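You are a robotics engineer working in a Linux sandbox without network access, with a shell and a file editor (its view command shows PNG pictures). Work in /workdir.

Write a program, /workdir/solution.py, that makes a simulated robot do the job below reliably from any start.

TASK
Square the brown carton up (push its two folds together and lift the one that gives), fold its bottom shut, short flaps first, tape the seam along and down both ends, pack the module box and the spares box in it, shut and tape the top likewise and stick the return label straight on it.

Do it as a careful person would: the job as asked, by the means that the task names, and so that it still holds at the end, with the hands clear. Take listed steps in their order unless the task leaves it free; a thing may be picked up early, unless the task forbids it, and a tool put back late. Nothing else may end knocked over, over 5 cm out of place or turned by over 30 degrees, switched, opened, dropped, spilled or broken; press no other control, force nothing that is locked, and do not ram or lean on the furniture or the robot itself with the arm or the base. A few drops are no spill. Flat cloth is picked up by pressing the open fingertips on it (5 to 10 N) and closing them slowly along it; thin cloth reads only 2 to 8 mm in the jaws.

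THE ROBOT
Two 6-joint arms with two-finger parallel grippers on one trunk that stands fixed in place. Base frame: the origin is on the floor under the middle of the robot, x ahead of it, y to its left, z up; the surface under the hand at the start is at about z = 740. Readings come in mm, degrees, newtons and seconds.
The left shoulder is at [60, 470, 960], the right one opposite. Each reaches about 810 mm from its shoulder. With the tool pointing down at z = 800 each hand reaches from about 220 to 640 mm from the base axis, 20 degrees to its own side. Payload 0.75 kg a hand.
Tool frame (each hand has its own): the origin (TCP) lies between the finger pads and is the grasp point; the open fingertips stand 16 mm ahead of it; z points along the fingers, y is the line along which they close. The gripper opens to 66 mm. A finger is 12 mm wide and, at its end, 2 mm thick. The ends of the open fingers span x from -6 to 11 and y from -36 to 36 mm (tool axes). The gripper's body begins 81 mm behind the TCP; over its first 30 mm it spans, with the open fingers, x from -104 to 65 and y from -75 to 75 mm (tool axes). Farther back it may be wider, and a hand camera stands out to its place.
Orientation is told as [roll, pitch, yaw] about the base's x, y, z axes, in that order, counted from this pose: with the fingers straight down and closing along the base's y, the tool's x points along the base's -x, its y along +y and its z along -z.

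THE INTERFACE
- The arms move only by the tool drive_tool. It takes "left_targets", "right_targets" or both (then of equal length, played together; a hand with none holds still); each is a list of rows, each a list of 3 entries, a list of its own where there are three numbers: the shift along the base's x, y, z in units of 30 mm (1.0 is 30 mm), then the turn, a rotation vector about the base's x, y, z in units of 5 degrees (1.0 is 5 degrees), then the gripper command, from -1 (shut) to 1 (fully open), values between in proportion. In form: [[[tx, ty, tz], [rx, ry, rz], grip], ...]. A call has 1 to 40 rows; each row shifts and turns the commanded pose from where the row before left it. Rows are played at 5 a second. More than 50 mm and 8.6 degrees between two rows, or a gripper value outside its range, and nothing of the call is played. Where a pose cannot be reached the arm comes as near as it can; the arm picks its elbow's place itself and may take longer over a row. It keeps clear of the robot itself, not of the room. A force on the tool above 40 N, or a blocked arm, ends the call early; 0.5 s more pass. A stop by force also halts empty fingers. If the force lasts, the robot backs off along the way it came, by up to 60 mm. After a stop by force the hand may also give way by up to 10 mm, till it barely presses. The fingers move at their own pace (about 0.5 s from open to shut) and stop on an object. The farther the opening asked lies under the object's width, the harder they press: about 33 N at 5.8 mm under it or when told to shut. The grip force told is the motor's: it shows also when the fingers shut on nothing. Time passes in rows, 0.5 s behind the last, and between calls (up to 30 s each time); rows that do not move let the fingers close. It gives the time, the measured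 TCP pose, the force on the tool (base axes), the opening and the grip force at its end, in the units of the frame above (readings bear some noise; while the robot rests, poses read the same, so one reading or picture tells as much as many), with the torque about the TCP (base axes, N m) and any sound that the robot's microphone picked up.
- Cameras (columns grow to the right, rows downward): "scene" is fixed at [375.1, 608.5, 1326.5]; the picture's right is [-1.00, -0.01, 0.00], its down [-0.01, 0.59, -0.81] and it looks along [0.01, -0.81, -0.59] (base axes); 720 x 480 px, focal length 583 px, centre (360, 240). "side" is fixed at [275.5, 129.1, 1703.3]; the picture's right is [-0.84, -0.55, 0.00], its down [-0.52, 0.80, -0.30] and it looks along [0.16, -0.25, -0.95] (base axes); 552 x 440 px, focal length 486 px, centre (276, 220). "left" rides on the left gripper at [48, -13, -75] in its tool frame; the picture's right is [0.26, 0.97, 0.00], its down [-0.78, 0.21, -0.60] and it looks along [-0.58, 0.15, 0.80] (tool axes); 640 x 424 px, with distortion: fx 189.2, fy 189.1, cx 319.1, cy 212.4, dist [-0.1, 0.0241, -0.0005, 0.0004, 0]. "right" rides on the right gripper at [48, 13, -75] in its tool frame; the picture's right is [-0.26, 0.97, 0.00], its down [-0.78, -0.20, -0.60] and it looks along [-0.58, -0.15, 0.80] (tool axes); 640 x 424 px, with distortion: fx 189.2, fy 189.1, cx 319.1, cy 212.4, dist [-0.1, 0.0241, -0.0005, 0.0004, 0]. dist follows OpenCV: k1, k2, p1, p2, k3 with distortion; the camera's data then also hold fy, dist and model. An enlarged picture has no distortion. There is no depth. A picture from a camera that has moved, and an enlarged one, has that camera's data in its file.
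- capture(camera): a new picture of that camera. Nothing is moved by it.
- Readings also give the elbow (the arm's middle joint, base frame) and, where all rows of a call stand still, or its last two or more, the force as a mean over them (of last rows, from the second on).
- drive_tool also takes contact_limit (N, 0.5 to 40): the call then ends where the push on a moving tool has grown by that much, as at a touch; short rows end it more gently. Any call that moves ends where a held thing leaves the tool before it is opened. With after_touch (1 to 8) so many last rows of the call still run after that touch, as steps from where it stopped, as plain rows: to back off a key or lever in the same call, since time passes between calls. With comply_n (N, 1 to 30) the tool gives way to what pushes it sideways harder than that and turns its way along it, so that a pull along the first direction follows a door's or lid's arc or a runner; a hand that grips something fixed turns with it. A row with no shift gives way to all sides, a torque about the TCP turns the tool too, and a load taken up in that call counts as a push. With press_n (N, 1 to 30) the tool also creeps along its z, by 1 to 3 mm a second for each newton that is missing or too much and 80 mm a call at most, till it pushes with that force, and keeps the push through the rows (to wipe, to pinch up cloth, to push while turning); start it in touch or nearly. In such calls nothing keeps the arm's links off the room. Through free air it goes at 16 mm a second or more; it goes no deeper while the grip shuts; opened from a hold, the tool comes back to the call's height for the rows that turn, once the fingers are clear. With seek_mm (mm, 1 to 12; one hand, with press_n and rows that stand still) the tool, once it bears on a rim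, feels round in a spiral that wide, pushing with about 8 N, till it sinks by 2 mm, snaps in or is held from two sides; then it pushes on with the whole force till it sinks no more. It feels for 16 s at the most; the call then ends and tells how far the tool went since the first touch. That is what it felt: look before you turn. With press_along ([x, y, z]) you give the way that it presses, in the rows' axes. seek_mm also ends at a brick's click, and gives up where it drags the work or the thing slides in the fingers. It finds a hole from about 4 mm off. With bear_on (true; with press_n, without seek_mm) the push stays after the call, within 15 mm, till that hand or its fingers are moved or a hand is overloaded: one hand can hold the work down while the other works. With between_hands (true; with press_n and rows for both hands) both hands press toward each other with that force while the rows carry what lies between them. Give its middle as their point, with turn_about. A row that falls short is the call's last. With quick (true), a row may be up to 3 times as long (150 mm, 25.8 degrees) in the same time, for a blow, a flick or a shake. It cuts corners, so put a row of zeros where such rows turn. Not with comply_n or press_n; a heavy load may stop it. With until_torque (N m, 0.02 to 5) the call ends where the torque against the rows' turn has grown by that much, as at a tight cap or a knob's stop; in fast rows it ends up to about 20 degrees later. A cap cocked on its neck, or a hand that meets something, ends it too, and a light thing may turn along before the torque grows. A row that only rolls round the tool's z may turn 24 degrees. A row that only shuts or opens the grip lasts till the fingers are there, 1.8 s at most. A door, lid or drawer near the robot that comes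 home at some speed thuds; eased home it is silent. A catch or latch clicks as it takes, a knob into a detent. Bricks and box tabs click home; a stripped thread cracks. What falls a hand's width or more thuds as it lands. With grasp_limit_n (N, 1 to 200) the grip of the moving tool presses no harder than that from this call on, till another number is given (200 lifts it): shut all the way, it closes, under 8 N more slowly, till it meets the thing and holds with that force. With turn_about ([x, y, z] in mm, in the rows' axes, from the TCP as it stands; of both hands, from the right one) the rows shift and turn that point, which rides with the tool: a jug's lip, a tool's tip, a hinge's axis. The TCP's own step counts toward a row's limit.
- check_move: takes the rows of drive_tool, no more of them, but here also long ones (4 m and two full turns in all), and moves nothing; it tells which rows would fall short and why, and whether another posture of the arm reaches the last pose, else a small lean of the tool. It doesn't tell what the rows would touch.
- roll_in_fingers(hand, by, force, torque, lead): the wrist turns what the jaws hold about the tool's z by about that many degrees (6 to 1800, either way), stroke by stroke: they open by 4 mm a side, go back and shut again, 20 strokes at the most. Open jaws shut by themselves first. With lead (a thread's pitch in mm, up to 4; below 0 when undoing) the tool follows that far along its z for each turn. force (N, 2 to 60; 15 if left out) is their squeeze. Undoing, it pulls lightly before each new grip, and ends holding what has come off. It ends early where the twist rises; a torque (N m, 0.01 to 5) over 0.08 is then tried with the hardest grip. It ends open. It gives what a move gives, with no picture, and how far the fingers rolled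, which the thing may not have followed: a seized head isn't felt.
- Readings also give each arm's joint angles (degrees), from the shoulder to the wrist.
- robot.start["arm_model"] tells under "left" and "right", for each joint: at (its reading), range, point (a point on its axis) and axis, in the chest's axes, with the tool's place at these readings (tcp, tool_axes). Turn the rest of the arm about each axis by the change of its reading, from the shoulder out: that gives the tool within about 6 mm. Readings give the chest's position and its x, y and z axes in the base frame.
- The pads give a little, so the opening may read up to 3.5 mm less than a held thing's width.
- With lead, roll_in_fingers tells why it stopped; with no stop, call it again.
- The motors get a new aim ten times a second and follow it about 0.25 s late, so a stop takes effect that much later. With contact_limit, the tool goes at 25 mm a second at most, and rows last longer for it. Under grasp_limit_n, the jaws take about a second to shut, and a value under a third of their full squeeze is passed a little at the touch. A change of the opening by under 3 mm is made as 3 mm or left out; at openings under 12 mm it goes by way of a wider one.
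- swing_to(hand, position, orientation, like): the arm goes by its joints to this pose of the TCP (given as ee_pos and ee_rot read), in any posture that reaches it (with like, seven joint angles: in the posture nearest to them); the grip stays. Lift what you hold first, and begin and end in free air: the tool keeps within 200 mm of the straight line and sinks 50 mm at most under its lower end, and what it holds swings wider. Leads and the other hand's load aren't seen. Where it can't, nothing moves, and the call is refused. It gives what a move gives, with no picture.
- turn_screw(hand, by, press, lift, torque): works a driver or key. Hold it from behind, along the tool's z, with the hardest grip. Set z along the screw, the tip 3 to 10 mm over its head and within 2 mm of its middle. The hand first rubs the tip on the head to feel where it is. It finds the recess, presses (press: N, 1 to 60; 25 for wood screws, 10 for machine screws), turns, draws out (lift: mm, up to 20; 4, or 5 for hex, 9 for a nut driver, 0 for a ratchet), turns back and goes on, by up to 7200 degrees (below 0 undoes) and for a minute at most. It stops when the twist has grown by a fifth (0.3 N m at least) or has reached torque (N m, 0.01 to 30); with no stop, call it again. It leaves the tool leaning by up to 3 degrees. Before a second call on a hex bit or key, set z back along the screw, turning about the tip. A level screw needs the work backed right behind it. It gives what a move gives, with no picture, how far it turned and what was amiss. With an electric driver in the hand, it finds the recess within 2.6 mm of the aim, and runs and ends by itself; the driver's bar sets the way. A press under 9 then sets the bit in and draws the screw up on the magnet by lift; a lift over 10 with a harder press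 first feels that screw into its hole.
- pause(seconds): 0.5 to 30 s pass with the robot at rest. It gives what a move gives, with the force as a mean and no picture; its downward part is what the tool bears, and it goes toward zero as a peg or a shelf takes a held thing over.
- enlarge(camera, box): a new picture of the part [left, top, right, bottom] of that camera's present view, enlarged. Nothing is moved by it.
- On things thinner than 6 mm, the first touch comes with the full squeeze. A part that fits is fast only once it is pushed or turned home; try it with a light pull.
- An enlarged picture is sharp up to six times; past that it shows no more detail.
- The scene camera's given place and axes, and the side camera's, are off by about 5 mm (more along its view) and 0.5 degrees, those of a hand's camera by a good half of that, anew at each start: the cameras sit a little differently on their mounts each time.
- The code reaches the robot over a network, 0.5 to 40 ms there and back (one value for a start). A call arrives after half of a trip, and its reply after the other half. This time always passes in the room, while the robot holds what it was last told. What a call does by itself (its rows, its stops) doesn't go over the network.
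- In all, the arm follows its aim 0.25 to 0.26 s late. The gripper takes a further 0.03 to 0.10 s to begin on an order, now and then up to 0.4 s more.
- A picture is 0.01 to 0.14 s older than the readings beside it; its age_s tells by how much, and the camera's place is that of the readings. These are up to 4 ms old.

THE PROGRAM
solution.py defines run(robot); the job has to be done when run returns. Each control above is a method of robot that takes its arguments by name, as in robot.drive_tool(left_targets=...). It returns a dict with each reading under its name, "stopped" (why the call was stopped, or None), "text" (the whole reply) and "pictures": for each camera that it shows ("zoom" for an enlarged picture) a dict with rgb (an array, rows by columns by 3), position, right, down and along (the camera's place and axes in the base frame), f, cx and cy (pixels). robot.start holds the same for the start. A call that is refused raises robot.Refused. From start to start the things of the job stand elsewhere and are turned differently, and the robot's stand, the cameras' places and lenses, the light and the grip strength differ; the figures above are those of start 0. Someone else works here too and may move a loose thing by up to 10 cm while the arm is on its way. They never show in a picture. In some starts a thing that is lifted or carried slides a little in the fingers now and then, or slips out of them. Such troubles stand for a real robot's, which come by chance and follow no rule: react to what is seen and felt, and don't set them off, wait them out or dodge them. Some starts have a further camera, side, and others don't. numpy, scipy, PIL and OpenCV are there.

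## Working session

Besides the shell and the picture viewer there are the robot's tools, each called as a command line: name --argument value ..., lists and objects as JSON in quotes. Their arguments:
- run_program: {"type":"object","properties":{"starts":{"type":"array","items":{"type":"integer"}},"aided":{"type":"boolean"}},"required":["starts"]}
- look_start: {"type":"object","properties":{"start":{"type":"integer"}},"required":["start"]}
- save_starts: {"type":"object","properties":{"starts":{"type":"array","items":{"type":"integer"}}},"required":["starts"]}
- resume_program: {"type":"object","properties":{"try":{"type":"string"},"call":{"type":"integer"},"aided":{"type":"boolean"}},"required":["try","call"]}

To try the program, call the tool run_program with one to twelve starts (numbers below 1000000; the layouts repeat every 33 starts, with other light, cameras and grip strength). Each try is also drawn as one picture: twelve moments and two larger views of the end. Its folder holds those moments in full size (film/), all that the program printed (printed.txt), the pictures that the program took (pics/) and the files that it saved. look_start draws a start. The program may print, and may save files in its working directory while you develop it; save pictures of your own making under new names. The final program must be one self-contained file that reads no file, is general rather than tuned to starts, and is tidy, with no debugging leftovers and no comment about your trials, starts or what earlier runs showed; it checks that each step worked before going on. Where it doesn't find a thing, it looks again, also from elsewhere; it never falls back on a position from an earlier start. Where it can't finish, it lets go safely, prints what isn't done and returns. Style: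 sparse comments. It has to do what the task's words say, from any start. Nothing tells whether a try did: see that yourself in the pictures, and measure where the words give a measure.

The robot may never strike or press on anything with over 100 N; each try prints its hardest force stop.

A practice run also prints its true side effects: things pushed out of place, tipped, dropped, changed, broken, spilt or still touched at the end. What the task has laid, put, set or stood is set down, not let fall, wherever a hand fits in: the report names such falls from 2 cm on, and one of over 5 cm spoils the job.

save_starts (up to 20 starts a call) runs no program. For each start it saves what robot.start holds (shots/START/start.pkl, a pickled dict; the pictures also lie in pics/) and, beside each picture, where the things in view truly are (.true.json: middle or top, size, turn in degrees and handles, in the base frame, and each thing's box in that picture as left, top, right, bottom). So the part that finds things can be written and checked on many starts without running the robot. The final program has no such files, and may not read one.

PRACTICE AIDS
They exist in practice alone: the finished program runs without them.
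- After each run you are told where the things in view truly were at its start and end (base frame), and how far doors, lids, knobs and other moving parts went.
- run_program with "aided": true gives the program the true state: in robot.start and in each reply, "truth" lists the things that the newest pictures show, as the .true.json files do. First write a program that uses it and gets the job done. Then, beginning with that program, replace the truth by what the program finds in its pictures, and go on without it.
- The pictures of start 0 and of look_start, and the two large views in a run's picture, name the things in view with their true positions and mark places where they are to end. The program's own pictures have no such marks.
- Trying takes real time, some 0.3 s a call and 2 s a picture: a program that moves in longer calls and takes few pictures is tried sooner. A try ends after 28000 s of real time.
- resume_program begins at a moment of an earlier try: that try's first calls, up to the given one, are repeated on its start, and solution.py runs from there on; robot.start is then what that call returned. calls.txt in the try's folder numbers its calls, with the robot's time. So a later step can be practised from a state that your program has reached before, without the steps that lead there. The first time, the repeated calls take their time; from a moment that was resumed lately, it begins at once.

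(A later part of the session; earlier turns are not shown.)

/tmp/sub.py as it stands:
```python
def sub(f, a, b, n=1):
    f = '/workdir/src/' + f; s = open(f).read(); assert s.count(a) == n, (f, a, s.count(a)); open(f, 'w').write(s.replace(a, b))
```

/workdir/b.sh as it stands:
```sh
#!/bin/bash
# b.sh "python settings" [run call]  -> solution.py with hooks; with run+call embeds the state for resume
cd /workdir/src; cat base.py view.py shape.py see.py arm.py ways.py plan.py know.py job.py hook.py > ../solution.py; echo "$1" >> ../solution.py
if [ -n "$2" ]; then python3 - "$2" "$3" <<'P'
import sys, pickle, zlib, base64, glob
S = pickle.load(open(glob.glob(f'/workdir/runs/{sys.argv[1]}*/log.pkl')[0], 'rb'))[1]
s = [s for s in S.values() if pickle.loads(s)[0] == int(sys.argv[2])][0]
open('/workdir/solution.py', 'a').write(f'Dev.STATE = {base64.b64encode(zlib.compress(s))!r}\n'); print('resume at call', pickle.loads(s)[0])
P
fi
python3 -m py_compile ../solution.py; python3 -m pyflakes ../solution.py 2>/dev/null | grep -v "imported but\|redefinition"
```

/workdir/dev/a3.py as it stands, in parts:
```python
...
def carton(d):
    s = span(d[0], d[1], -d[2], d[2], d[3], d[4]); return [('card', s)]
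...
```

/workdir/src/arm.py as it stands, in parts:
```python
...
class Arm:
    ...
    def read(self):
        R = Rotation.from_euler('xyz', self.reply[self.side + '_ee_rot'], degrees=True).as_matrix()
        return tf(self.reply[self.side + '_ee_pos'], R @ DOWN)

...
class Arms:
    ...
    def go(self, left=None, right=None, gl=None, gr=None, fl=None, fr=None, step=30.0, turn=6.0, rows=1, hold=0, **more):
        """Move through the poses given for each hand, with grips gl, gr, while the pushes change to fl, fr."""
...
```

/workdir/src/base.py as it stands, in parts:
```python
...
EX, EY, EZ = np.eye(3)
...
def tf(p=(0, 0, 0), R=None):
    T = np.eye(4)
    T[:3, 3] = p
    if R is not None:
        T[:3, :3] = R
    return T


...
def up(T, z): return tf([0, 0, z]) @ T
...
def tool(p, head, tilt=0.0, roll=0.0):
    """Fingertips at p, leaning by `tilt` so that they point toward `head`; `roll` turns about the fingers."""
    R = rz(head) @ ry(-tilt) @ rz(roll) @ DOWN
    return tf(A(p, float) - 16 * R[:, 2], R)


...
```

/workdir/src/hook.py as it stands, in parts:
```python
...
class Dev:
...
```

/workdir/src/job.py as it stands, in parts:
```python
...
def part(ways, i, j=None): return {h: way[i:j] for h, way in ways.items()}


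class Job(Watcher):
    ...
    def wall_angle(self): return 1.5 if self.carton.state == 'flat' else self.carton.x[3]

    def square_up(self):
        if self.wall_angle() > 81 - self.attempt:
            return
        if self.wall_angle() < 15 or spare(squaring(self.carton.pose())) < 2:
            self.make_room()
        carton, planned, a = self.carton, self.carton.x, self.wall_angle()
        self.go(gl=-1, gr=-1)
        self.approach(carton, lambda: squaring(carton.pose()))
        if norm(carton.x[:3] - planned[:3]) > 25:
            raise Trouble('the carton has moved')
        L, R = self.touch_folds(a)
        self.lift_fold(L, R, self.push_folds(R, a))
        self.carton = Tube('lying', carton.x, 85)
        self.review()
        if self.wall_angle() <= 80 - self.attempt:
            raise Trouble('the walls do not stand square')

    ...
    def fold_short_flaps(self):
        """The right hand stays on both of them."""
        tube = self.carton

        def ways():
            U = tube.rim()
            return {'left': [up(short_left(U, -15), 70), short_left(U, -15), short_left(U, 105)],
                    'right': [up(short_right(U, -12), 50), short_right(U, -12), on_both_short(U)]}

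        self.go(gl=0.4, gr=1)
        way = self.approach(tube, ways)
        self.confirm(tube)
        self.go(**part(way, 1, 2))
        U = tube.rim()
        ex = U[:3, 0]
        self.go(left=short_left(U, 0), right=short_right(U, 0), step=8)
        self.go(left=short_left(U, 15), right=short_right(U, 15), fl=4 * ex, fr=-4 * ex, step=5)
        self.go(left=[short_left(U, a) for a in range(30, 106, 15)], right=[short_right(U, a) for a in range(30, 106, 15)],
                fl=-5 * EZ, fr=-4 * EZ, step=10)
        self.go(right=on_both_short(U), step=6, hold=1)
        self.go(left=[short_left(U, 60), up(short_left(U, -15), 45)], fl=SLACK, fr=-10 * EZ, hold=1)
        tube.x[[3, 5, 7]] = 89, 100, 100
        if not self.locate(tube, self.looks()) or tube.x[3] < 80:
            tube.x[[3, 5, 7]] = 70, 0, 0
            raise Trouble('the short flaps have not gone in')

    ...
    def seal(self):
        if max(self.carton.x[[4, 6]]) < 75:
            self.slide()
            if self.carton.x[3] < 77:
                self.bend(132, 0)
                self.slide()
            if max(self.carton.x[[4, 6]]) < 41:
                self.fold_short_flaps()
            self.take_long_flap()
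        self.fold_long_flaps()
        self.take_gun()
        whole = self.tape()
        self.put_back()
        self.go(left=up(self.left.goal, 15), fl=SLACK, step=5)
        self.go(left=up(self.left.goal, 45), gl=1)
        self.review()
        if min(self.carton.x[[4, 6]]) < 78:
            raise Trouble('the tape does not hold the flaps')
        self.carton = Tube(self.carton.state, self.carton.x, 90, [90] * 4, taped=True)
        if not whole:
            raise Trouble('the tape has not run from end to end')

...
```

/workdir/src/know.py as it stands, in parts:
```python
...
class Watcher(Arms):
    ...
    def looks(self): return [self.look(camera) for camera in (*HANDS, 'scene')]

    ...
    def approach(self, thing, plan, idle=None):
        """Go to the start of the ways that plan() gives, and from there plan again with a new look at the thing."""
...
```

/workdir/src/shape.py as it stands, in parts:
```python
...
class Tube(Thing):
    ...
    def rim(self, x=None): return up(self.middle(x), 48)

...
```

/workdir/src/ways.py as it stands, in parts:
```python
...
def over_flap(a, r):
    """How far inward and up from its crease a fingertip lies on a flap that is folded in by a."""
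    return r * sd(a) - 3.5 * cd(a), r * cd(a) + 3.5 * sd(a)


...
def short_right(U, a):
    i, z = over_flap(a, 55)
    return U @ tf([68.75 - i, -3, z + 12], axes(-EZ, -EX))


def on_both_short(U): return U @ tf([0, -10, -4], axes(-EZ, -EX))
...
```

```bash
cd /workdir; W=190 ./L 115_start14 150 215 | head -60; grep -n "def short_left" -A4 runs/116_start14/*.py runs/115_start14/*.py 2>/dev/null | head; ls runs/116_start14
```

```text
[150] fold_s:1621 r [402 -184 889] e[4 -3 1] 1d F[13 8 4] o
[151] fold_s:1622 l [295 -112 1000] e[1 -1 -1] F[5 -18 1] | r [399 -183 889] e[1 -2 1] 1d F[8 5 11] o
[154] SEE carton inverted [405 -174 -47 89 -1 100 5 100] m0.18 s9 LOST err [12 -4 -85 48 -1 99 9 99] z859 up-1.000
[154] TROUBLE the short flaps have not gone in seal:1751 g:2086 fold_short_flaps:1625
[157] MARK let_go
[158] let_go:1926 l [296 -111 1052] e[1 1 2] 1d F[-5 18 -8]
[159] let_go:1926 r [398 -184 937] e[-1 -1 -2] F[2 1 -7] o
[160] review:1356 r [309 -256 1051] e[-1 0 0] F[6 3 5] o
[161] review:1356 l [346 -64 1048] e[0 0 -3] F[7 -15 2]
[164] SEE carton inverted [389 -152 29 70 5 100 -2 98] m0.52 s93 err [0 -4 -3 3 5 99 -1 96] z859 up-1.000 of [92, 49, 94, 26, 31, 33, 39]
[165] slide:1812 r [308 -256 1050] e[-1 -1 -1] F[5 4 2] w40.0
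[166] slide:1813 l [331 -41 1049] e[1 0 -2] F[7 -13 2] | r [418 -207 1011] e[0 0 -2] F[-10 -7 -5] w40.0
[169] SEE carton inverted [386 -146 32 66 -1 100 0 99] m0.81 s172 err [-3 2 1 -1 -1 99 1 97] z859 up-1.000
[170] slide:1813 r [427 -209 1012] e[2 0 -1] F[-3 -2 1] w40.0
[171] slide:1814 r [425 -209 952] e[1 -1 -1] F[1 1 5] w40.0
[172] pinch:1794 r [424 -208 950] e[0 0 -3] F[4 3 7] w2.4
[173] slide:1816 r [357 -229 952] e[0 0 -1] 1d F[9 6 5] w2.4
[174] unpinc:1799 r [357 -229 952] e[-1 0 -1] F[2 1 1] w36.4
[175] unpinc:1800 r [357 -230 1010] e[0 -1 -3] 1d F[1 0 -6] w36.4
[176] slide:1819 l [351 -68 1054] e[0 0 4] F[-6 12 -5] | r [313 -258 1050] e[-1 0 -1] F[6 4 3] w36.4
[179] SEE carton inverted [403 -178 -46 71 1 100 -1 99] m0.81 s195 err [-3 2 0 1 2 99 0 97] z859 up-1.000
[179] MARK fold_short_flaps
[180] fold_s:1611 l [352 -69 1055] e[1 -1 4] F[2 -4 5] | r [313 -257 1050] e[-1 1 -1] 1d F[2 4 2] o
[181] fold_s:1612 l [293 -115 1028] e[1 1 1] F[0 -2 5] | r [459 -240 1005] e[0 0 -2] F[-9 -5 -4] o
[184] SEE carton inverted [403 -177 -46 70 -1 100 2 98] m0.66 s116 err [-3 2 0 0 -1 99 3 97] z859 up-1.000
[185] fold_s:1612 l [293 -115 1026] e[1 1 0] F[-3 14 -5] | r [459 -240 1006] e[0 -1 -1] F[-3 -1 -1] o
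[188] SEE carton inverted [404 -177 -46 70 -2 100 3 97] m0.67 s116 err [-3 2 0 1 -1 99 4 96] z859 up-1.000
[189] fold_s:1614 l [291 -117 960] e[-1 -1 4] 1d F[0 0 4] | r [459 -240 956] e[0 0 -1] F[1 1 5] o
[190] fold_s:1617 l [301 -127 962] e[-1 0 3] F[-5 16 -2] | r [453 -233 956] e[2 -2 -3] F[13 7 2] o
[191] fold_s:1618 l [315 -137 964] e[3 -1 6] 1d F[-4 11 -1] | r [438 -215 957] e[-3 6 -1] 1d F[13 7 1] o
[192] fold_s:1619 l [328 -152 885] e[-2 4 -12] 1d F[3 -16 -2] | r [409 -191 889] e[-2 -1 -4] 1d F[2 0 4] o
[193] fold_s:1621 r [401 -187 889] e[5 -3 1] 1d F[12 7 4] o
[194] fold_s:1622 l [292 -116 999] e[0 0 -3] F[2 -7 -1] | r [397 -186 889] e[1 -2 1] 1d F[9 7 11] o
[197] SEE carton inverted [403 -177 -46 89 -1 100 2 100] m0.18 s9 LOST err [13 -4 -84 48 -1 99 5 99] z859 up-1.000
[197] TROUBLE the short flaps have not gone in seal:1751 g:2086 fold_short_flaps:1625
[200] MARK let_go
[201] let_go:1926 l [292 -118 1051] e[1 -2 2] 1d F[-5 18 -8]
[202] let_go:1926 r [397 -186 936] e[0 0 -3] F[1 1 -6] o
[203] review:1356 r [307 -258 1050] e[-1 0 -1] F[6 4 4] o
[204] review:1356 l [345 -67 1049] e[0 0 -2] F[9 -19 5]
[207] SEE carton inverted [403 -177 -46 89 -1 100 2 100] m0.26 s25 LOST err [17 -26 -81 23 -1 99 3 99] z859 up-1.000 of [25, 29, 25, 16, 16, 25, 14]
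runs/116_start14/solution.py:1057:def short_left(U, a):
runs/116_start14/solution.py-1058-    i, z = over_flap(a, np.interp(a, [60, 105], [55, 38]))
runs/116_start14/solution.py-1059-    return U @ tool([i - 103.75, -38, z - 4], 0, np.interp(a, [0, 90], [35, 42]), 90)
runs/116_start14/solution.py-1060-
runs/116_start14/solution.py-1061-
--
runs/115_start14/solution.py:1057:def short_left(U, a):
runs/115_start14/solution.py-1058-    i, z = over_flap(a, np.interp(a, [60, 105], [55, 38]))
runs/115_start14/solution.py-1059-    return U @ tool([i - 103.75, -38, z - 4], 0, np.interp(a, [0, 90], [35, 42]), 90)
runs/115_start14/solution.py-1060-
calls.txt
film
film.png
log.pkl
log.txt
pics
printed.txt
solution.py
```

```bash
cd /workdir; cat > dev/x_short.py <<'E'
def short_left(U, a):
    i, z = over_flap(a, np.interp(a, [60, 105], [55, 38]))
    return U @ tool([i - 103.75, -5, z - 4], 0, np.interp(a, [0, 90], [35, 42]), 90) @ tf([0, YS * 12.5, 0])
YS = np.sign(tool([0,0,0], 0, 35, 90)[0, 1])
def probe(self):
    tube = self.carton
    def ways():
        U = tube.rim()
        return {'left': [up(short_left(U, -15), 70), short_left(U, -15), short_left(U, 105)],
                'right': [up(short_right(U, -12), 50), short_right(U, -12), on_both_short(U)]}
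    self.go(gl=-0.25, gr=1)
    way = self.approach(tube, ways)
    self.go(**part(way, 1, 2))
    U = tube.rim(); ex = U[:3, 0]
    self.go(left=short_left(U, 0), right=short_right(U, 0), step=8)
    for a, f in ((7, 2), (15, 4), (15, 4), (15, 4), (25, 4), (35, 4), (35, 4), (45, 3), (45, 3)):
        self.go(left=short_left(U, a), right=short_right(U, a), fl=f * ex, fr=-f * ex, step=5, rows=3)
    self.looks()
Dev.tries = 1; Dev.last = 3; Dev.watch = ('probe',); Dev.instead = probe
E
./b.sh "$(cat dev/x_short.py)" 115_start14 136
```

```text
resume at call 136
```

resume_program --try "runs/115_start14" --call 136 --aided true

```text
start 14: the program ran to its end; ended at 282 s after 34 calls; force stops 0; side effects: rc carton left bottom is still touched; rc carton right bottom is still touched; picture: runs/118_start14/film.png
truly, at the start (base frame, mm): brown carton middle [497.0, -85.0, 742.0], turned -97.0 degrees; module box middle [405.0, 75.0, 755.0], turned -4.0 degrees; brown carton inside top [455.0, -80.0, 813.0], turned -97.0 degrees; spares box middle [330.0, 221.0, 756.0], turned 124.0 degrees; return label middle [472.0, 193.0, 815.0], turned -95.0 degrees; brown carton front bottom flap middle [413.0, -75.0, 742.0], turned to 0.0 degrees (shut 90.0, open 0.0); brown carton left bottom flap middle [421.0, -45.0, 748.0], turned to 0.0 degrees (shut 90.0, open 0.0); brown carton back bottom flap middle [396.0, -213.0, 751.0], turned to 0.0 degrees (shut 90.0, open 0.0); brown carton right bottom flap middle [396.0, -244.0, 744.0], turned to -0.0 degrees (shut 90.0, open 0.0); brown carton left wall middle [500.0, -55.0, 748.0], turned to 2.0 degrees (shut 90.0, open 0.0); brown carton back wall middle [479.0, -224.0, 751.0], turned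 to 178.0 degrees (shut 90.0, open 0.0); brown carton right wall middle [475.0, -254.0, 744.0], turned to 2.0 degrees (shut 90.0, open 0.0); brown carton left top flap middle [580.0, -66.0, 748.0], turned to 0.0 degrees (shut 90.0, open 0.0); brown carton front top flap middle [580.0, -96.0, 742.0], turned to 0.0 degrees (shut 90.0, open 0.0); brown carton back top flap middle [562.0, -235.0, 751.0], turned to 0.0 degrees (shut 90.0, open 0.0); brown carton right top flap middle [554.0, -264.0, 744.0], turned to -0.0 degrees (shut 90.0, open 0.0)
truly, at the end (base frame, mm): brown carton middle [348.0, -221.0, 859.0], turned -46.0 degrees; module box middle [411.0, 328.0, 755.0], turned 0.0 degrees; brown carton inside top [400.0, -171.0, 901.0], turned -46.0 degrees; spares box middle [330.0, 221.0, 756.0], turned 124.0 degrees; return label middle [472.0, 193.0, 815.0], turned -95.0 degrees; brown carton left bottom flap middle [347.0, -119.0, 929.0], turned to 42.7 degrees (shut 90.0, open 0.0); brown carton right bottom flap middle [458.0, -231.0, 932.0], turned to 36.7 degrees (shut 90.0, open 0.0); brown carton back bottom flap middle [455.0, -127.0, 943.0], turned to 1.2 degrees (shut 90.0, open 0.0); brown carton front bottom flap middle [348.0, -221.0, 943.0], turned to 0.0 degrees (shut 90.0, open 0.0); brown carton left wall middle [331.0, -100.0, 859.0], turned to 87.3 degrees (shut 90.0, open 0.0); brown carton right wall middle [473.0, -247.0, 859.0], turned to 87.3 degrees (shut 90.0, open 0.0); brown carton back wall middle [456.0, -126.0, 859.0], turned to 92.7 degrees (shut 90.0, open 0.0); brown carton right top flap middle [472.0, -247.0, 779.0], turned to -0.0 degrees (shut 90.0, open 0.0); brown carton left top flap middle [331.0, -100.0, 779.0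], turned to -0.0 degrees (shut 90.0, open 0.0); brown carton back top flap middle [456.0, -126.0, 775.0], turned to 0.1 degrees (shut 90.0, open 0.0); brown carton front top flap middle [348.0, -221.0, 775.0], turned to 0.6 degrees (shut 90.0, open 0.0)
truly, parts that move: brown carton front bottom flap turns from 90 (shut) to 0 (open) degrees: 0 at the start, 0 to 0 on the way, 0 at the end; brown carton left bottom flap turns from 90 (shut) to 0 (open) degrees: 0 at the start, 0 to 42.7 on the way, 42.7 at the end; brown carton back bottom flap turns from 90 (shut) to 0 (open) degrees: 0 at the start, 0 to 1.2 on the way, 1.2 at the end; brown carton right bottom flap turns from 90 (shut) to 0 (open) degrees: -0 at the start, -0 to 36.8 on the way, 36.7 at the end; brown carton left wall turns from 90 (shut) to 0 (open) degrees: 2 at the start, 2 to 87.4 on the way, 87.3 at the end; brown carton back wall turns from 90 (shut) to 0 (open) degrees: 178 at the start, 92.6 to 178 on the way, 92.7 at the end; brown carton right wall turns from 90 (shut) to 0 (open) degrees: 2 at the start, 2 to 87.4 on the way, 87.3 at the end; brown carton left top flap turns from 90 (shut) to 0 (open) degrees: 0 at the start, 0 to 0 on the way, -0 at the end
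```

```bash
cd /workdir; W=170 ./L 118_start14 143
```

```text
[143] SEE carton inverted [405 -174 -47 83 0 -1 4 7] m0.84 s229 err [-3 2 0 0 0 -1 3 6] z859 up-1.000
[144] probe:2130 l [327 -97 1030] e[1 -1 -4] 1d F[6 -16 3] w25.0 | r [459 -239 1008] e[0 -1 1] F[-8 -4 -3] o
[145]  true [408 -177 859] yaw-47 rise0 a83
[146] probe:2131 l [327 -96 966] e[1 0 2] 1d F[3 -7 5] w25.3 | r [459 -238 957] e[0 0 0] 1d F[1 2 4] o
[147]  true [408 -177 859] yaw-47 rise0 a83
[148] probe:2133 l [336 -105 970] e[1 1 3] 1d F[-5 15 -2] w25.0 | r [450 -229 956] e[-1 1 -3] F[13 7 1] o
[149]  true [407 -176 859] yaw-47 rise0 a83
[150] probe:2135 l [340 -111 970] e[0 1 4] F[-6 13 0] w25.2 | r [445 -224 956] e[-2 1 -3] 1d F[14 7 2] o
[151]  true [406 -175 859] yaw-47 rise0 a83 rb6 lb6
[152] probe:2135 l [345 -119 969] e[0 -2 4] 1d F[-9 19 -3] w25.6 | r [440 -219 955] e[-1 0 -3] 1d F[16 5 2] o
[153]  true [405 -176 859] yaw-47 rise0 a86 rb12 lb14
[154] probe:2135 l [345 -119 970] e[0 -2 4] 1d F[-9 18 -2] w25.6 | r [440 -219 955] e[-1 0 -3] 1d F[16 6 1] o
[155]  true [404 -176 859] yaw-47 rise0 a86 rb12 lb14
[156] probe:2135 l [345 -119 970] e[0 -2 4] 1d F[-8 15 -3] w25.6 | r [440 -219 955] e[-2 0 -3] 1d F[15 4 1] o
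[157]  true [405 -176 859] yaw-47 rise0 a87 rb12 lb14
[158] probe:2135 l [352 -125 970] e[1 -1 7] 1d F[-8 16 0] w25.5 | r [437 -213 955] e[1 -1 -1] 1d F[15 4 3] o
[159]  true [403 -174 859] yaw-46 rise0 a87 rb16 lb24
[160] probe:2135 l [358 -131 965] e[1 -2 7] 1d F[-7 14 0] w25.5 | r [430 -206 951] e[0 0 0] 1d F[16 5 3] o
[161]  true [402 -174 859] yaw-46 rise0 a87 rb27 lb33
[162] probe:2135 l [358 -132 965] e[1 -2 7] 1d F[-7 16 0] w25.4 | r [430 -206 951] e[0 0 0] 1d F[15 5 3] o
[163]  true [402 -174 859] yaw-46 rise0 a87 rb27 lb34
[164] probe:2135 l [362 -138 959] e[0 -2 6] 1d F[-9 20 -2] w25.5 | r [425 -201 947] e[0 0 1] 1d F[9 2 1] o
[165]  true [402 -174 859] yaw-46 rise0 a87 rb37 lb43
[166] probe:2135 l [362 -138 959] e[0 -3 6] 1d F[-8 18 -3] w25.5 | r [425 -201 947] e[0 0 1] 1d F[7 0 0] o
[167]  true [402 -174 859] yaw-46 rise0 a87 rb37 lb43
```

```bash
cd /workdir; python3 - <<'E'
exec(open('src/base.py').read()); print(tool([0,0,0],0,35,90)[:3,:3].round(2))
E
cd src; PYTHONPATH=/tmp python3 - <<'E'
from sub import sub
sub('ways.py', '''def short_left(U, a):
    i, z = over_flap(a, np.interp(a, [60, 105], [55, 38]))
    return U @ tool([i - 103.75, -5, z - 4], 0, np.interp(a, [0, 90], [35, 55])) @ tf([np.interp(a, [20, 75], [6, -11]), 0, 0])
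''', '''def short_left(U, a):
    """The fingers are a little open, so that a pad bears on the flap; their backs would slip."""
    i, z = over_flap(a, np.interp(a, [60, 105], [55, 38]))
    return U @ tool([i - 103.75, -34, z - 4], 0, np.interp(a, [30, 90], [33, 46]), 90) @ tf([0, -11, 0])
''')
sub('job.py', "self.go(gl=0.4, gr=1)", "self.go(gl=-0.33, gr=1)")
E
cd ..; cat > dev/x_short.py <<'E'
def probe(self):
    tube = self.carton
    def ways():
        U = tube.rim()
        return {'left': [up(short_left(U, -15), 70), short_left(U, -15), short_left(U, 105)],
                'right': [up(short_right(U, -12), 50), short_right(U, -12), on_both_short(U)]}
    self.go(gl=-0.33, gr=1)
    way = self.approach(tube, ways)
    self.go(**part(way, 1, 2))
    U = tube.rim(); ex = U[:3, 0]
    self.go(left=short_left(U, 0), right=short_right(U, 0), step=8)
    for a in (15, 30, 45, 60, 60, 75, 90, 105):
        s = (a - 15) / 90
        self.go(left=short_left(U, a), right=short_right(U, a), fl=4 * (1 - s) * ex - 5 * s * EZ, fr=-4 * (1 - s) * ex - 4 * s * EZ, step=5, rows=3)
    self.go(right=on_both_short(U), step=6, hold=1)
    self.looks()
Dev.tries = 1; Dev.last = 3; Dev.watch = ('probe',); Dev.instead = probe
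E
./b.sh "$(cat dev/x_short.py)" 115_start14 136
```

```text
[[-0.   -0.82  0.57]
 [-1.    0.    0.  ]
 [-0.   -0.57 -0.82]]
resume at call 136
```

resume_program --try "runs/115_start14" --call 136 --aided true

```text
start 14: the program ran to its end; ended at 283 s after 34 calls; force stops 0; side effects: rc carton left bottom is still touched; rc carton right bottom is still touched; picture: runs/119_start14/film.png
truly, at the start (base frame, mm): brown carton middle [497.0, -85.0, 742.0], turned -97.0 degrees; module box middle [405.0, 75.0, 755.0], turned -4.0 degrees; brown carton inside top [455.0, -80.0, 813.0], turned -97.0 degrees; spares box middle [330.0, 221.0, 756.0], turned 124.0 degrees; return label middle [472.0, 193.0, 815.0], turned -95.0 degrees; brown carton front bottom flap middle [413.0, -75.0, 742.0], turned to 0.0 degrees (shut 90.0, open 0.0); brown carton left bottom flap middle [421.0, -45.0, 748.0], turned to 0.0 degrees (shut 90.0, open 0.0); brown carton back bottom flap middle [396.0, -213.0, 751.0], turned to 0.0 degrees (shut 90.0, open 0.0); brown carton right bottom flap middle [396.0, -244.0, 744.0], turned to -0.0 degrees (shut 90.0, open 0.0); brown carton left wall middle [500.0, -55.0, 748.0], turned to 2.0 degrees (shut 90.0, open 0.0); brown carton back wall middle [479.0, -224.0, 751.0], turned to 178.0 degrees (shut 90.0, open 0.0); brown carton right wall middle [475.0, -254.0, 744.0], turned to 2.0 degrees (shut 90.0, open 0.0); brown carton left top flap middle [580.0, -66.0, 748.0], turned to 0.0 degrees (shut 90.0, open 0.0); brown carton front top flap middle [580.0, -96.0, 742.0], turned to 0.0 degrees (shut 90.0, open 0.0); brown carton back top flap middle [562.0, -235.0, 751.0], turned to 0.0 degrees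 (shut 90.0, open 0.0); brown carton right top flap middle [554.0, -264.0, 744.0], turned to -0.0 degrees (shut 90.0, open 0.0)
truly, at the end (base frame, mm): brown carton middle [351.0, -223.0, 859.0], turned -46.0 degrees; module box middle [411.0, 328.0, 755.0], turned 0.0 degrees; brown carton inside top [403.0, -173.0, 901.0], turned -46.0 degrees; spares box middle [330.0, 221.0, 756.0], turned 124.0 degrees; return label middle [472.0, 193.0, 815.0], turned -95.0 degrees; brown carton left bottom flap middle [355.0, -122.0, 892.0], turned to 107.6 degrees (shut 90.0, open 0.0); brown carton right bottom flap middle [447.0, -221.0, 892.0], turned to 108.3 degrees (shut 90.0, open 0.0); brown carton left wall middle [330.0, -98.0, 859.0], turned to 92.0 degrees (shut 90.0, open 0.0); brown carton front bottom flap middle [351.0, -224.0, 943.0], turned to -0.7 degrees (shut 90.0, open 0.0); brown carton back bottom flap middle [451.0, -120.0, 943.0], turned to -0.5 degrees (shut 90.0, open 0.0); brown carton back wall middle [451.0, -120.0, 859.0], turned to 88.0 degrees (shut 90.0, open 0.0); brown carton right wall middle [472.0, -245.0, 859.0], turned to 92.0 degrees (shut 90.0, open 0.0); brown carton front top flap middle [351.0, -223.0, 775.0], turned to -0.1 degrees (shut 90.0, open 0.0); brown carton left top flap middle [330.0, -98.0, 779.0], turned to -0.0 degrees (shut 90.0, open 0.0); brown carton back top flap middle [450.0, -120.0, 775.0], turned to 0.7 degrees (shut 90.0, open 0.0); brown carton right top flap middle [472.0, -245.0, 779.0], turned to -0.0 degrees (shut 90.0, open 0.0)
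truly, parts that move: brown carton front bottom flap turns from 90 (shut) to 0 (open) degrees: 0 at the start, -0.7 to 0 on the way, -0.7 at the end; brown carton left bottom flap turns from 90 (shut) to 0 (open) degrees: 0 at the start, 0 to 107.6 on the way, 107.6 at the end; brown carton back bottom flap turns from 90 (shut) to 0 (open) degrees: 0 at the start, -0.5 to 1.2 on the way, -0.5 at the end; brown carton right bottom flap turns from 90 (shut) to 0 (open) degrees: -0 at the start, -0 to 108.3 on the way, 108.3 at the end; brown carton left wall turns from 90 (shut) to 0 (open) degrees: 2 at the start, 2 to 93.5 on the way, 92 at the end; brown carton back wall turns from 90 (shut) to 0 (open) degrees: 178 at the start, 86.5 to 178 on the way, 88 at the end; brown carton right wall turns from 90 (shut) to 0 (open) degrees: 2 at the start, 2 to 93.5 on the way, 92 at the end; brown carton left top flap turns from 90 (shut) to 0 (open) degrees: 0 at the start, 0 to 0 on the way, -0 at the end
```

```bash
cd /workdir; W=170 ./L 119_start14 146
```

```text
[146] probe:2128 l [305 -116 967] e[1 -1 5] 1d F[4 -15 7] w22.6 | r [459 -237 957] e[0 0 0] F[1 2 5] o
[147]  true [408 -177 859] yaw-47 rise0 a83
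[148] probe:2130 l [314 -125 969] e[0 0 4] 1d F[-5 18 -3] w22.0 | r [451 -229 956] e[-1 0 -3] F[13 7 0] o
[149]  true [408 -176 859] yaw-47 rise0 a83
[150] probe:2133 l [321 -138 968] e[-2 -2 4] 1d F[-9 20 -4] w22.6 | r [441 -218 956] e[-1 1 -2] F[14 5 1] o
[151]  true [403 -174 859] yaw-46 rise0 a93 rb11 lb13
[152] probe:2133 l [331 -148 963] e[-1 -2 4] 1d F[-4 8 1] w22.4 | r [434 -212 953] e[1 -4 0] 1d F[14 3 3] o
[153]  true [402 -174 859] yaw-46 rise0 a94 rb21 lb26
[154] probe:2133 l [339 -154 956] e[-1 1 4] 1d F[-1 -1 6] w22.3 | r [426 -202 947] e[1 -3 2] 1d F[12 4 6] o
[155]  true [403 -173 859] yaw-46 rise0 a94 rb36 lb39
[156] probe:2133 l [348 -162 943] e[1 0 1] F[5 -18 6] w21.4 | r [418 -195 937] e[0 -2 3] 1d F[3 -1 8] o
[157]  true [403 -172 859] yaw-45 rise0 a93 rb52 lb57
[158] probe:2133 l [348 -162 942] e[1 0 1] F[6 -19 6] w21.4 | r [418 -194 937] e[-1 -2 2] 1d F[3 0 7] o
[159]  true [403 -173 859] yaw-45 rise0 a93 rb52 lb57
[160] probe:2133 l [349 -161 930] e[3 1 3] F[6 -17 4] w21.3 | r [412 -188 922] e[-2 1 0] F[3 1 8] o
[161]  true [404 -172 859] yaw-45 rise0 a93 rb71 lb70
[162] probe:2133 l [348 -158 915] e[3 1 -1] 1d F[6 -18 3] w21.2 | r [410 -185 907] e[-2 1 -1] F[1 1 8] o
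[163]  true [404 -172 859] yaw-45 rise0 a93 rb88 lb89
[164] probe:2133 l [343 -153 901] e[3 2 -4] 1d F[4 -10 0] w21.2 | r [410 -185 890] e[-3 2 -3] F[0 3 7] o
[165]  true [403 -171 859] yaw-46 rise0 a92 rb106 lb107
[166] probe:2134 r [398 -182 885] e[0 -1 -3] F[11 8 1] o
[167]  true [401 -172 859] yaw-46 rise0 a92 rb108 lb108
```

```bash
cd /workdir; sed -i 's/tool(\[i - 103.75, -34, z - 4\]/tool([i - 103.75, -32, z - 4]/' src/ways.py; sed -n '/^class Tube/,/^class Held/p' src/shape.py; ./b.sh "Dev.tries = 3; Dev.last=3; Dev.watch=('bend',)" 115_start14 179
```

```text
class Tube(Thing):
    """The opened carton. Behind its place, `x` has the angle of its walls, then how far the flaps at its
    free end are folded in: those at -y, +x, +y and -x."""

    def __init__(self, state, x, square=90.0, flaps=(0, 0, 0, 0), taped=False):
        self.name, self.state, self.taped, self.period = 'carton', state, taped, 180
        self.x = A([*x[:3], square, *flaps], float)
        self.sigma = A([15, 15, 8, 0 if state == 'upright' or taped else 6] + [0 if state == 'lying' or taped else 10] * 4, float)
        self.kinds = np.zeros(72, int)
        size = A([207, 240 if state == 'lying' else 147])
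        self.stencil, self.level = [(SURFACES['card'][0], border(0, size - 20)), (SURFACES['card'][1], border(0, size + 50))], 10.0

    def middle(self, x=None):
        x = self.x if x is None else x
        if self.state == 'lying':
            return place(x) @ tf([70 * cd(x[3]), 0, 3.5 + 70 * sd(x[3])], rx(90))
        return up(place(x), 120 if self.state == 'inverted' else 51.5)

    def rim(self, x=None): return up(self.middle(x), 48)

    def face(self, yaw):
        """Of the two equal ways to name the carton's sides, take the one nearer to that yaw."""
        if abs(wrap(self.x[2] - yaw)) > 90:
            self.x[4:] = np.roll(self.x[4:], 2)
        self.x[2] = yaw + wrap(self.x[2] - yaw, 180)

    def faces(self, x):
        corners = A([[u * 100 + v * 70 * cd(x[3]), v * 70 * sd(x[3]), 0] for u, v in ((-1, -1), (1, -1), (1, 1), (-1, 1))])
        out, M = [], self.middle(x)
        for i, (p, q) in enumerate(zip(corners, np.roll(corners, -1, 0))):
            u, length, high = unit(q - p), norm(q - p), 44.5 if i % 2 else 48
            wall = M @ tf((p + q) / 2 + 1.75 * np.cross(u, EZ), np.column_stack([u, np.cross(EZ, u), EZ]))
            out.append(at(wall, block(0, [length + 2, 3.5, 2 * high])))
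            for s, a in ((1, x[4 + i]), (-1, 90 if self.state == 'upright' else 0)):
                out.append(at(wall @ tf([0, 0, s * high], rx(-s * a)), block([0, 0, s * (119 - high) / 2], [length - 4, 3.5, 119 - high])))
        return np.concatenate(out)


def variants(carton):
    """The states that the carton may have got into."""
    x, state = carton.x[:3], carton.state
    if state in ('flat', 'lying'):
        return [flat_carton(x), *(Tube('lying', x, a) for a in (20, 50, 85)), Tube('inverted', x, 85)]
    if carton.taped:
        return [Tube('upright', x)] if state == 'inverted' else []
    return [Tube(state, x, 88, flaps * 2) for flaps in ((-25, 0), (0, 50), (55, 85), (90, 90))] + [
        Tube(state, x, 88, (a, 85, 70 - a, 85)) for a in (10, 60)] + [Tube(state, x, 60)] * (state == 'inverted')


class Held(Thing):
resume at call 179
```

resume_program --try "runs/115_start14" --call 179 --aided true

```text
start 14: the program ran to its end; ended at 572 s after 138 calls; force stops 0; side effects: none; picture: runs/120_start14/film.png
truly, at the start (base frame, mm): brown carton middle [497.0, -85.0, 742.0], turned -97.0 degrees; module box middle [405.0, 75.0, 755.0], turned -4.0 degrees; brown carton inside top [455.0, -80.0, 813.0], turned -97.0 degrees; spares box middle [330.0, 221.0, 756.0], turned 124.0 degrees; return label middle [472.0, 193.0, 815.0], turned -95.0 degrees; brown carton front bottom flap middle [413.0, -75.0, 742.0], turned to 0.0 degrees (shut 90.0, open 0.0); brown carton left bottom flap middle [421.0, -45.0, 748.0], turned to 0.0 degrees (shut 90.0, open 0.0); brown carton back bottom flap middle [396.0, -213.0, 751.0], turned to 0.0 degrees (shut 90.0, open 0.0); brown carton right bottom flap middle [396.0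, -244.0, 744.0], turned to -0.0 degrees (shut 90.0, open 0.0); brown carton left wall middle [500.0, -55.0, 748.0], turned to 2.0 degrees (shut 90.0, open 0.0); brown carton back wall middle [479.0, -224.0, 751.0], turned to 178.0 degrees (shut 90.0, open 0.0); brown carton right wall middle [475.0, -254.0, 744.0], turned to 2.0 degrees (shut 90.0, open 0.0); brown carton left top flap middle [580.0, -66.0, 748.0], turned to 0.0 degrees (shut 90.0, open 0.0); brown carton front top flap middle [580.0, -96.0, 742.0], turned to 0.0 degrees (shut 90.0, open 0.0); brown carton back top flap middle [562.0, -235.0, 751.0], turned to 0.0 degrees (shut 90.0, open 0.0); brown carton right top flap middle [554.0, -264.0, 744.0], turned to -0.0 degrees (shut 90.0, open 0.0)
truly, at the end (base frame, mm): brown carton middle [348.0, -232.0, 859.0], turned -44.0 degrees; module box middle [411.0, 328.0, 755.0], turned 0.0 degrees; brown carton inside top [398.0, -180.0, 901.0], turned -44.0 degrees; spares box middle [330.0, 221.0, 756.0], turned 124.0 degrees; return label middle [472.0, 193.0, 815.0], turned -95.0 degrees; brown carton left bottom flap middle [350.0, -134.0, 903.0], turned to 90.0 degrees (shut 90.0, open 0.0); brown carton front bottom flap middle [373.0, -206.0, 907.0], turned to 90.3 degrees (shut 90.0, open 0.0); brown carton back bottom flap middle [423.0, -154.0, 907.0], turned to 90.3 degrees (shut 90.0, open 0.0); brown carton left wall middle [325.0, -109.0, 859.0], turned to 90.0 degrees (shut 90.0, open 0.0); brown carton right bottom flap middle [445.0, -226.0, 903.0], turned to 90.0 degrees (shut 90.0, open 0.0); brown carton back wall middle [448.0, -128.0, 859.0], turned to 90.0 degrees (shut 90.0, open 0.0); brown carton right wall middle [471.0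, -251.0, 859.0], turned to 90.0 degrees (shut 90.0, open 0.0); brown carton left top flap middle [325.0, -109.0, 779.0], turned to -0.0 degrees (shut 90.0, open 0.0); brown carton front top flap middle [348.0, -231.0, 775.0], turned to 1.1 degrees (shut 90.0, open 0.0); brown carton back top flap middle [447.0, -129.0, 775.0], turned to 1.6 degrees (shut 90.0, open 0.0); brown carton right top flap middle [471.0, -251.0, 779.0], turned to -0.0 degrees (shut 90.0, open 0.0)
truly, parts that move: brown carton front bottom flap turns from 90 (shut) to 0 (open) degrees: 0 at the start, -0.7 to 90.4 on the way, 90.3 at the end; brown carton left bottom flap turns from 90 (shut) to 0 (open) degrees: 0 at the start, 0 to 111.2 on the way, 90 at the end; brown carton back bottom flap turns from 90 (shut) to 0 (open) degrees: 0 at the start, -3.8 to 90.4 on the way, 90.3 at the end; brown carton right bottom flap turns from 90 (shut) to 0 (open) degrees: -0 at the start, -0 to 107.7 on the way, 90 at the end; brown carton left wall turns from 90 (shut) to 0 (open) degrees: 2 at the start, 2 to 127.9 on the way, 90 at the end; brown carton back wall turns from 90 (shut) to 0 (open) degrees: 178 at the start, 52.1 to 178 on the way, 90 at the end; brown carton right wall turns from 90 (shut) to 0 (open) degrees: 2 at the start, 2 to 127.9 on the way, 90 at the end; brown carton left top flap turns from 90 (shut) to 0 (open) degrees: 0 at the start, 0 to 0 on the way, -0 at the end
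```

```bash
cd /workdir; W=170 ./L 120_start14 179 260 | grep -v "^.... tape\|^.... fold_l" | head -70
```

```text
[179] STEP 3 shutting and taping its bottom
[180] bend:1832 l [352 -69 1055] e[1 -1 4] F[3 -4 4] w40.0 | r [313 -258 1051] e[-1 1 0] 1d F[4 4 5] w39.4
[181]  true [407 -179 859] yaw-46 rise0 a70
[182] bend:1833 l [412 -87 1014] e[1 -1 4] 1d F[-2 4 2] w40.0 | r [367 -236 1009] e[0 0 -2] F[-9 -4 -4] w39.4
[183]  true [407 -179 859] yaw-46 rise0 a70
[186] SEE carton inverted [403 -178 -46 71 -1 101 1 101] m0.70 s116 err [-3 2 0 1 0 99 2 99] z859 up-1.000
[187] bend:1833 l [409 -88 1013] e[0 -1 3] F[-8 16 -6] w40.0 | r [364 -238 1010] e[-1 0 -1] 1d F[11 6 2] w39.4
[188]  true [407 -179 859] yaw-46 rise0 a70
[189] bend:1834 l [433 -113 963] e[0 -1 3] F[-10 19 -3] w40.0 | r [355 -227 952] e[0 -1 -1] F[1 0 6] w39.4
[190]  true [407 -179 859] yaw-46 rise0 a70
[191] pinch:1801 l [434 -113 961] e[1 -1 1] 1d F[8 -16 9] w2.4 | r [355 -227 951] e[0 0 -2] F[2 0 6] w2.5
[192] bend:1836 l [379 -68 962] e[4 2 2] 1d F[9 -17 2] w2.4 | r [411 -264 951] e[-3 3 -2] 1d F[-11 -2 -4] w2.4
[193]  true [407 -176 859] yaw-45 rise0 a128
[194] bend:1837 l [409 -82 963] e[0 1 3] F[-8 14 -1] w2.4 | r [377 -255 952] e[-2 0 -1] F[10 5 1] w2.4
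[195]  true [406 -179 860] yaw-46 rise0 a100
[196] unpinc:1806 l [409 -83 962] e[-1 0 2] F[-8 13 -2] w36.4 | r [377 -255 953] e[-2 0 0] F[11 4 1] w36.4
[197] unpinc:1807 l [385 -60 1007] e[0 -1 -2] F[8 -15 1] w36.4 | r [389 -267 1010] e[-1 -1 -1] F[0 0 -5] w36.4
[198] bend:1840 l [344 -67 1052] e[0 0 1] F[-3 5 -1] w36.4 | r [307 -258 1051] e[-1 0 1] F[5 6 3] w36.4
[199]  true [407 -180 859] yaw-44 rise0 a93
[202] SEE carton inverted [403 -179 -44 93 1 101 0 104] m0.84 s207 err [-3 2 0 1 1 99 0 103] z859 up-1.000
[202] MARK fold_short_flaps
[203] fold_s:1614 l [344 -67 1052] e[-1 0 1] F[-4 8 -2] w22.4 | r [307 -259 1050] e[-1 0 -1] F[6 5 4] o
[204] fold_s:1615 l [301 -122 1033] e[0 1 1] 1d F[-5 20 -7] w22.4 | r [460 -241 1007] e[-1 -2 0] F[-9 -5 -4] o
[207] SEE carton inverted [403 -178 -44 93 -1 101 3 104] m0.70 s136 err [-3 2 0 0 -1 99 3 103] z859 up-1.000
[208] fold_s:1615 l [302 -123 1034] e[1 0 1] 1d F[-3 12 -2] w22.4 | r [462 -240 1007] e[1 -2 0] F[-11 -7 -5] o
[211] SEE carton inverted [403 -178 -44 93 -1 101 3 104] m0.70 s140 err [-3 2 0 0 -1 99 3 103] z859 up-1.000
[212] fold_s:1617 l [300 -123 961] e[-1 0 -1] F[4 -17 3] w22.4 | r [462 -240 957] e[0 -2 0] F[2 0 4] o
[213] fold_s:1620 l [311 -133 967] e[1 0 2] 1d F[-6 19 -4] w22.4 | r [454 -231 956] e[0 -1 -3] F[11 6 -2] o
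[214] fold_s:1621 l [319 -144 967] e[-2 -1 2] 1d F[-10 21 -4] w23.0 | r [442 -220 956] e[-1 0 -2] 1d F[16 5 2] o
[215] fold_s:1622 l [342 -157 899] e[3 3 -6] 1d F[6 -19 2] w21.4 | r [410 -189 892] e[-2 1 -1] 1d F[2 2 7] o
[216] fold_s:1624 r [398 -187 886] e[2 -2 -2] F[10 8 2] o
[217] fold_s:1625 l [301 -122 1004] e[1 1 -3] F[7 -21 3] w22.4 | r [398 -189 889] e[2 -4 1] 1d F[1 -1 6] o
[220] SEE carton inverted [396 -178 -44 89 1 105 3 100] m0.83 s169 err [-4 2 0 0 1 0 3 6] z859 up-1.000
[221] take_l:1636 l [349 -38 982] e[0 0 -1] F[3 -12 -3] w22.4
[222] take_l:1637 l [349 -38 982] e[0 0 -1] F[3 -9 -3] w36.4
[223] take_l:1638 l [387 -75 948] e[-1 0 1] 1d F[-4 9 2] w36.4
[224] pinch:1801 l [388 -75 948] e[0 -1 1] 1d F[-4 8 2] w2.4
[225] take_l:1640 l [371 -93 938] e[-1 -2 1] 1d F[-2 10 8] w2.5
[226] take_l:1642 r [397 -186 996] e[1 -1 -2] F[1 -1 -6] o
[227] take_l:1643 l [367 -98 931] e[-1 -2 1] 2d F[0 8 7] w2.5
[228] fold_l:1653 r [396 -185 999] e[0 0 1] F[6 6 -1]
[229] fold_l:1654 r [340 -283 1022] e[0 1 0] F[10 2 4]
[232] SEE carton inverted [395 -180 -44 89 0 90 54 90] m0.92 s171 err [-4 1 0 1 0 2 0 4] z859 up-1.000
[233] fold_l:1656 r [329 -261 963] e[-1 0 1] F[1 0 4]
[234] fold_l:1657 r [344 -246 965] e[-1 0 0] F[-8 -3 -3]
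[235] fold_l:1660 l [367 -98 930] e[0 -2 0] 1d F[2 -1 7] w2.5 | r [359 -233 963] e[2 0 0] 1d F[-10 -8 1]
[236] fold_l:1660 l [368 -98 930] e[1 -2 0] 1d F[3 2 7] w2.5 | r [375 -218 953] e[5 1 -1] 1d F[-10 -8 3]
[237] fold_l:1660 l [366 -100 929] e[-1 -4 0] 1d F[3 5 6] w2.5 | r [383 -210 941] e[5 2 -1] 1d F[-7 -6 6]
[238] fold_l:1660 l [363 -101 930] e[-4 -5 0] 1d F[1 7 6] w2.5 | r [385 -208 921] e[3 0 -5] 1d F[4 0 11]
[239] fold_l:1660 l [362 -101 930] e[-5 -6 0] 1d F[0 5 6] w2.5 | r [383 -209 909] e[0 -2 -3] 1d F[6 2 24]
[240] fold_l:1673 l [363 -101 931] e[-4 -5 1] 1d F[1 -1 2] w2.5
[241] unpinc:1806 l [366 -98 931] e[-1 -2 1] F[0 7 3] w21.7
[242] unpinc:1807 l [310 -77 941] e[-4 -3 -4] 1d F[2 -12 -5] w21.4
[243] fold_l:1675 l [311 -76 987] e[-3 -2 -3] F[0 -2 -6] w21.4
[244] fold_l:1653 l [311 -76 987] e[-3 -2 -3] 1d F[2 -4 -6]
[245] fold_l:1654 l [378 -56 1004] e[0 -1 -2] F[1 -3 -5]
[248] SEE carton inverted [395 -182 -44 91 93 90 34 90] m0.80 s115 err [-2 3 0 1 2 0 3 0] z859 up-1.000
[249] fold_l:1656 l [391 -96 964] e[-2 1 1] 1d F[-7 11 0]
[250] fold_l:1657 l [382 -107 958] e[-2 0 2] 1d F[-7 12 0]
[251] fold_l:1660 l [373 -116 941] e[-3 -1 -1] 1d F[4 0 7] | r [382 -209 909] e[0 -2 -3] 1d F[-2 -2 24]
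[252] fold_l:1660 l [363 -119 914] e[-8 0 -13] 2d F[5 -3 9] | r [382 -209 909] e[0 -1 -3] 1d F[-2 -2 24]
[253] fold_l:1660 l [362 -120 913] e[-9 0 2] 1d F[4 -5 28] | r [382 -211 908] e[0 -3 -3] 1d F[-3 -1 22]
[254] fold_l:1680 l [366 -121 922] e[-5 -2 4] 1d F[-1 -2 -2]
[255] fold_l:1682 l [375 -123 926] e[9 4 7] 1d F[-5 14 1] w21.7
[256] fold_l:1682 l [369 -132 926] e[8 4 7] 1d F[-3 14 1] w44.0
[257] fold_l:1682 l [364 -140 928] e[9 3 8] 1d F[-4 16 2] o
[258] fold_l:1683 l [360 -139 913] e[5 5 0] 1d F[5 -10 21] o
[259] fold_l:1684 r [381 -210 1007] e[-2 -2 -4] 1d F[1 1 -5]
[260] fold_l:1686 r [300 -264 1046] e[0 -1 0] F[6 3 3]
```

```bash
cd /workdir; cd src; PYTHONPATH=/tmp python3 - <<'E'
from sub import sub
sub('job.py', "if self.wall_angle() > 81 - self.attempt:", "if self.wall_angle() > 78 - self.attempt:")
sub('job.py', "if self.wall_angle() <= 80 - self.attempt:", "if self.wall_angle() <= 77 - self.attempt:")
sub('job.py', "if self.carton.x[3] < 77:", "if self.carton.x[3] < 80:")
E
cd ..; W=190 ./L 115_start15 20 90 | head -50
```

```text
[26] STEP 1 squaring the carton up
[27] carry:1453 l [364 49 977] e[0 0 5] 1d F[-4 4 -5] o
[28] grasp:1409 l [364 135 873] e[1 -38 44] 76d F[9 -9 -1] o
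[29] grasp:1409 l [364 173 827] e[0 0 -2] 1d F[1 -2 4] o
[30] grasp:1409 r [294 59 953] e[-4 0 0] F[-4 -10 -1] o
[33] SEE module box [349 171 -179] m0.97 s133 err [5 -2 0] z755 t0
[34] grasp:1409 l [364 173 827] e[0 1 -2] 1d F[-6 8 1] o
[35] grasp:1410 l [364 173 782] e[0 1 0] F[1 -1 4] o
[38] SEE module box [349 171 -179] m0.97 s135 err [5 -2 0] z755 t0
[39] grasp:1413 l [364 173 753] e[0 2 -1] F[1 0 3] o
[40] grasp:1416 l [364 173 753] e[0 1 -1] F[0 0 5] w50.9
[41] lift:1425 l [365 172 827] e[1 1 -2] 1d F[1 0 -10] w50.9
[42] carry:1458 l [411 316 828] e[0 2 -1] F[9 -4 -6] w50.9
[44] HELD module box m0.95 [0.5 0.3 0.7] [0.3 0.9 0 ] err [6 -1 -1] yaw -1 tilt 0
[45] carry:1464 l [409 314 828] e[-1 1 -1] F[-4 2 -5] w50.9
[46] carry:1465 l [411 314 829] e[0 0 0] F[5 -1 -7] w50.9
[47] set_do:1430 l [412 312 773] e[1 -1 2] 1d F[2 0 3] w50.9
[48] set_do:1432 l [410 313 754] e[0 -1 1] F[2 0 3] w50.9
[49] set_do:1435 l [410 313 754] e[0 -1 0] F[0 -1 3] o
[50] set_do:1438 l [412 312 813] e[2 -1 0] F[0 0 -7] o
[51] carry:1468 l [412 312 830] e[1 -1 1] F[2 0 -7] o
[52] park:1473 l [293 355 954] e[0 -1 1] 1d F[7 -2 1] o | r [337 158 930] e[-4 2 1] F[-6 -13 0] o
[55] SEE module box [405 299 -112] m0.96 s124 err [5 -1 0] z755 t0
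[56] carry:1453 l [293 355 954] e[0 0 1] 1d F[5 -2 1] o
[57] grasp:1409 l [267 307 828] e[0 -1 -3] F[-6 4 0] o | r [243 179 954] e[0 2 0] F[-7 -20 -4] o
[60] SEE spares box [278 296 -46] m0.95 s98 err [5 -1 0] z756 t0
[61] grasp:1409 l [268 307 828] e[0 0 -3] F[-4 4 -1] o
[62] grasp:1410 l [267 306 782] e[-1 -1 -2] F[1 -1 4] o
[63] grasp:1411 l [267 307 784] e[0 0 0] F[5 -2 -5] o
[66] SEE spares box [278 296 -46] m0.95 s103 err [5 -1 0] z756 t0
[67] grasp:1413 l [267 307 756] e[-1 0 0] F[2 -2 4] o
[68] grasp:1416 l [266 308 754] e[-1 1 -2] F[-2 2 2] w49.3
[69] lift:1425 l [268 308 832] e[1 1 1] F[1 0 -10] w49.3
[70] carry:1458 l [272 337 832] e[1 1 1] F[7 -5 -6] w49.3
[72] HELD spares box m0.96 [-2.2 1.5 0.1] [0.2 0.7 0.5] err [6 0 -2] yaw -1 tilt 1
[73] carry:1464 l [269 336 832] e[0 1 1] F[3 -1 -6] w49.3
[74] set_do:1430 l [267 336 774] e[-1 0 0] F[2 -1 3] w49.3
[75] set_do:1432 l [266 337 755] e[-2 2 -1] F[1 0 3] w49.3
[76] set_do:1435 l [266 337 755] e[-2 2 -1] F[1 0 3] o
[77] set_do:1438 l [269 335 818] e[1 -1 2] F[0 0 -6] o
[78] carry:1468 l [270 334 833] e[2 -1 2] 1d F[0 -1 -7] o
[79] park:1473 l [178 397 954] e[-1 1 0] F[4 -1 4] o | r [242 177 922] e[0 -1 -7] 1d F[5 16 -1] o
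[82] SEE spares box [282 331 -22] m0.87 s69 err [5 -1 0] z756 t0
[83] drag:1484 l [177 396 954] e[-1 0 0] F[-2 2 2] | r [242 178 922] e[-1 -1 -7] 1d F[3 9 -4]
[84] drag:1485 r [286 -178 824] e[-4 0 1] F[5 7 -4]
[85] drag:1485 l [311 42 821] e[0 0 -1] F[-6 8 1]
[88] SEE carton flat [320 -7 -100] m0.80 s63 err [1 -4 1] z740 a2 up1.00
[89] drag:1485 l [307 39 822] e[-1 -2 0] F[-4 5 1] | r [290 -179 825] e[0 0 2] F[-4 -5 1]
```

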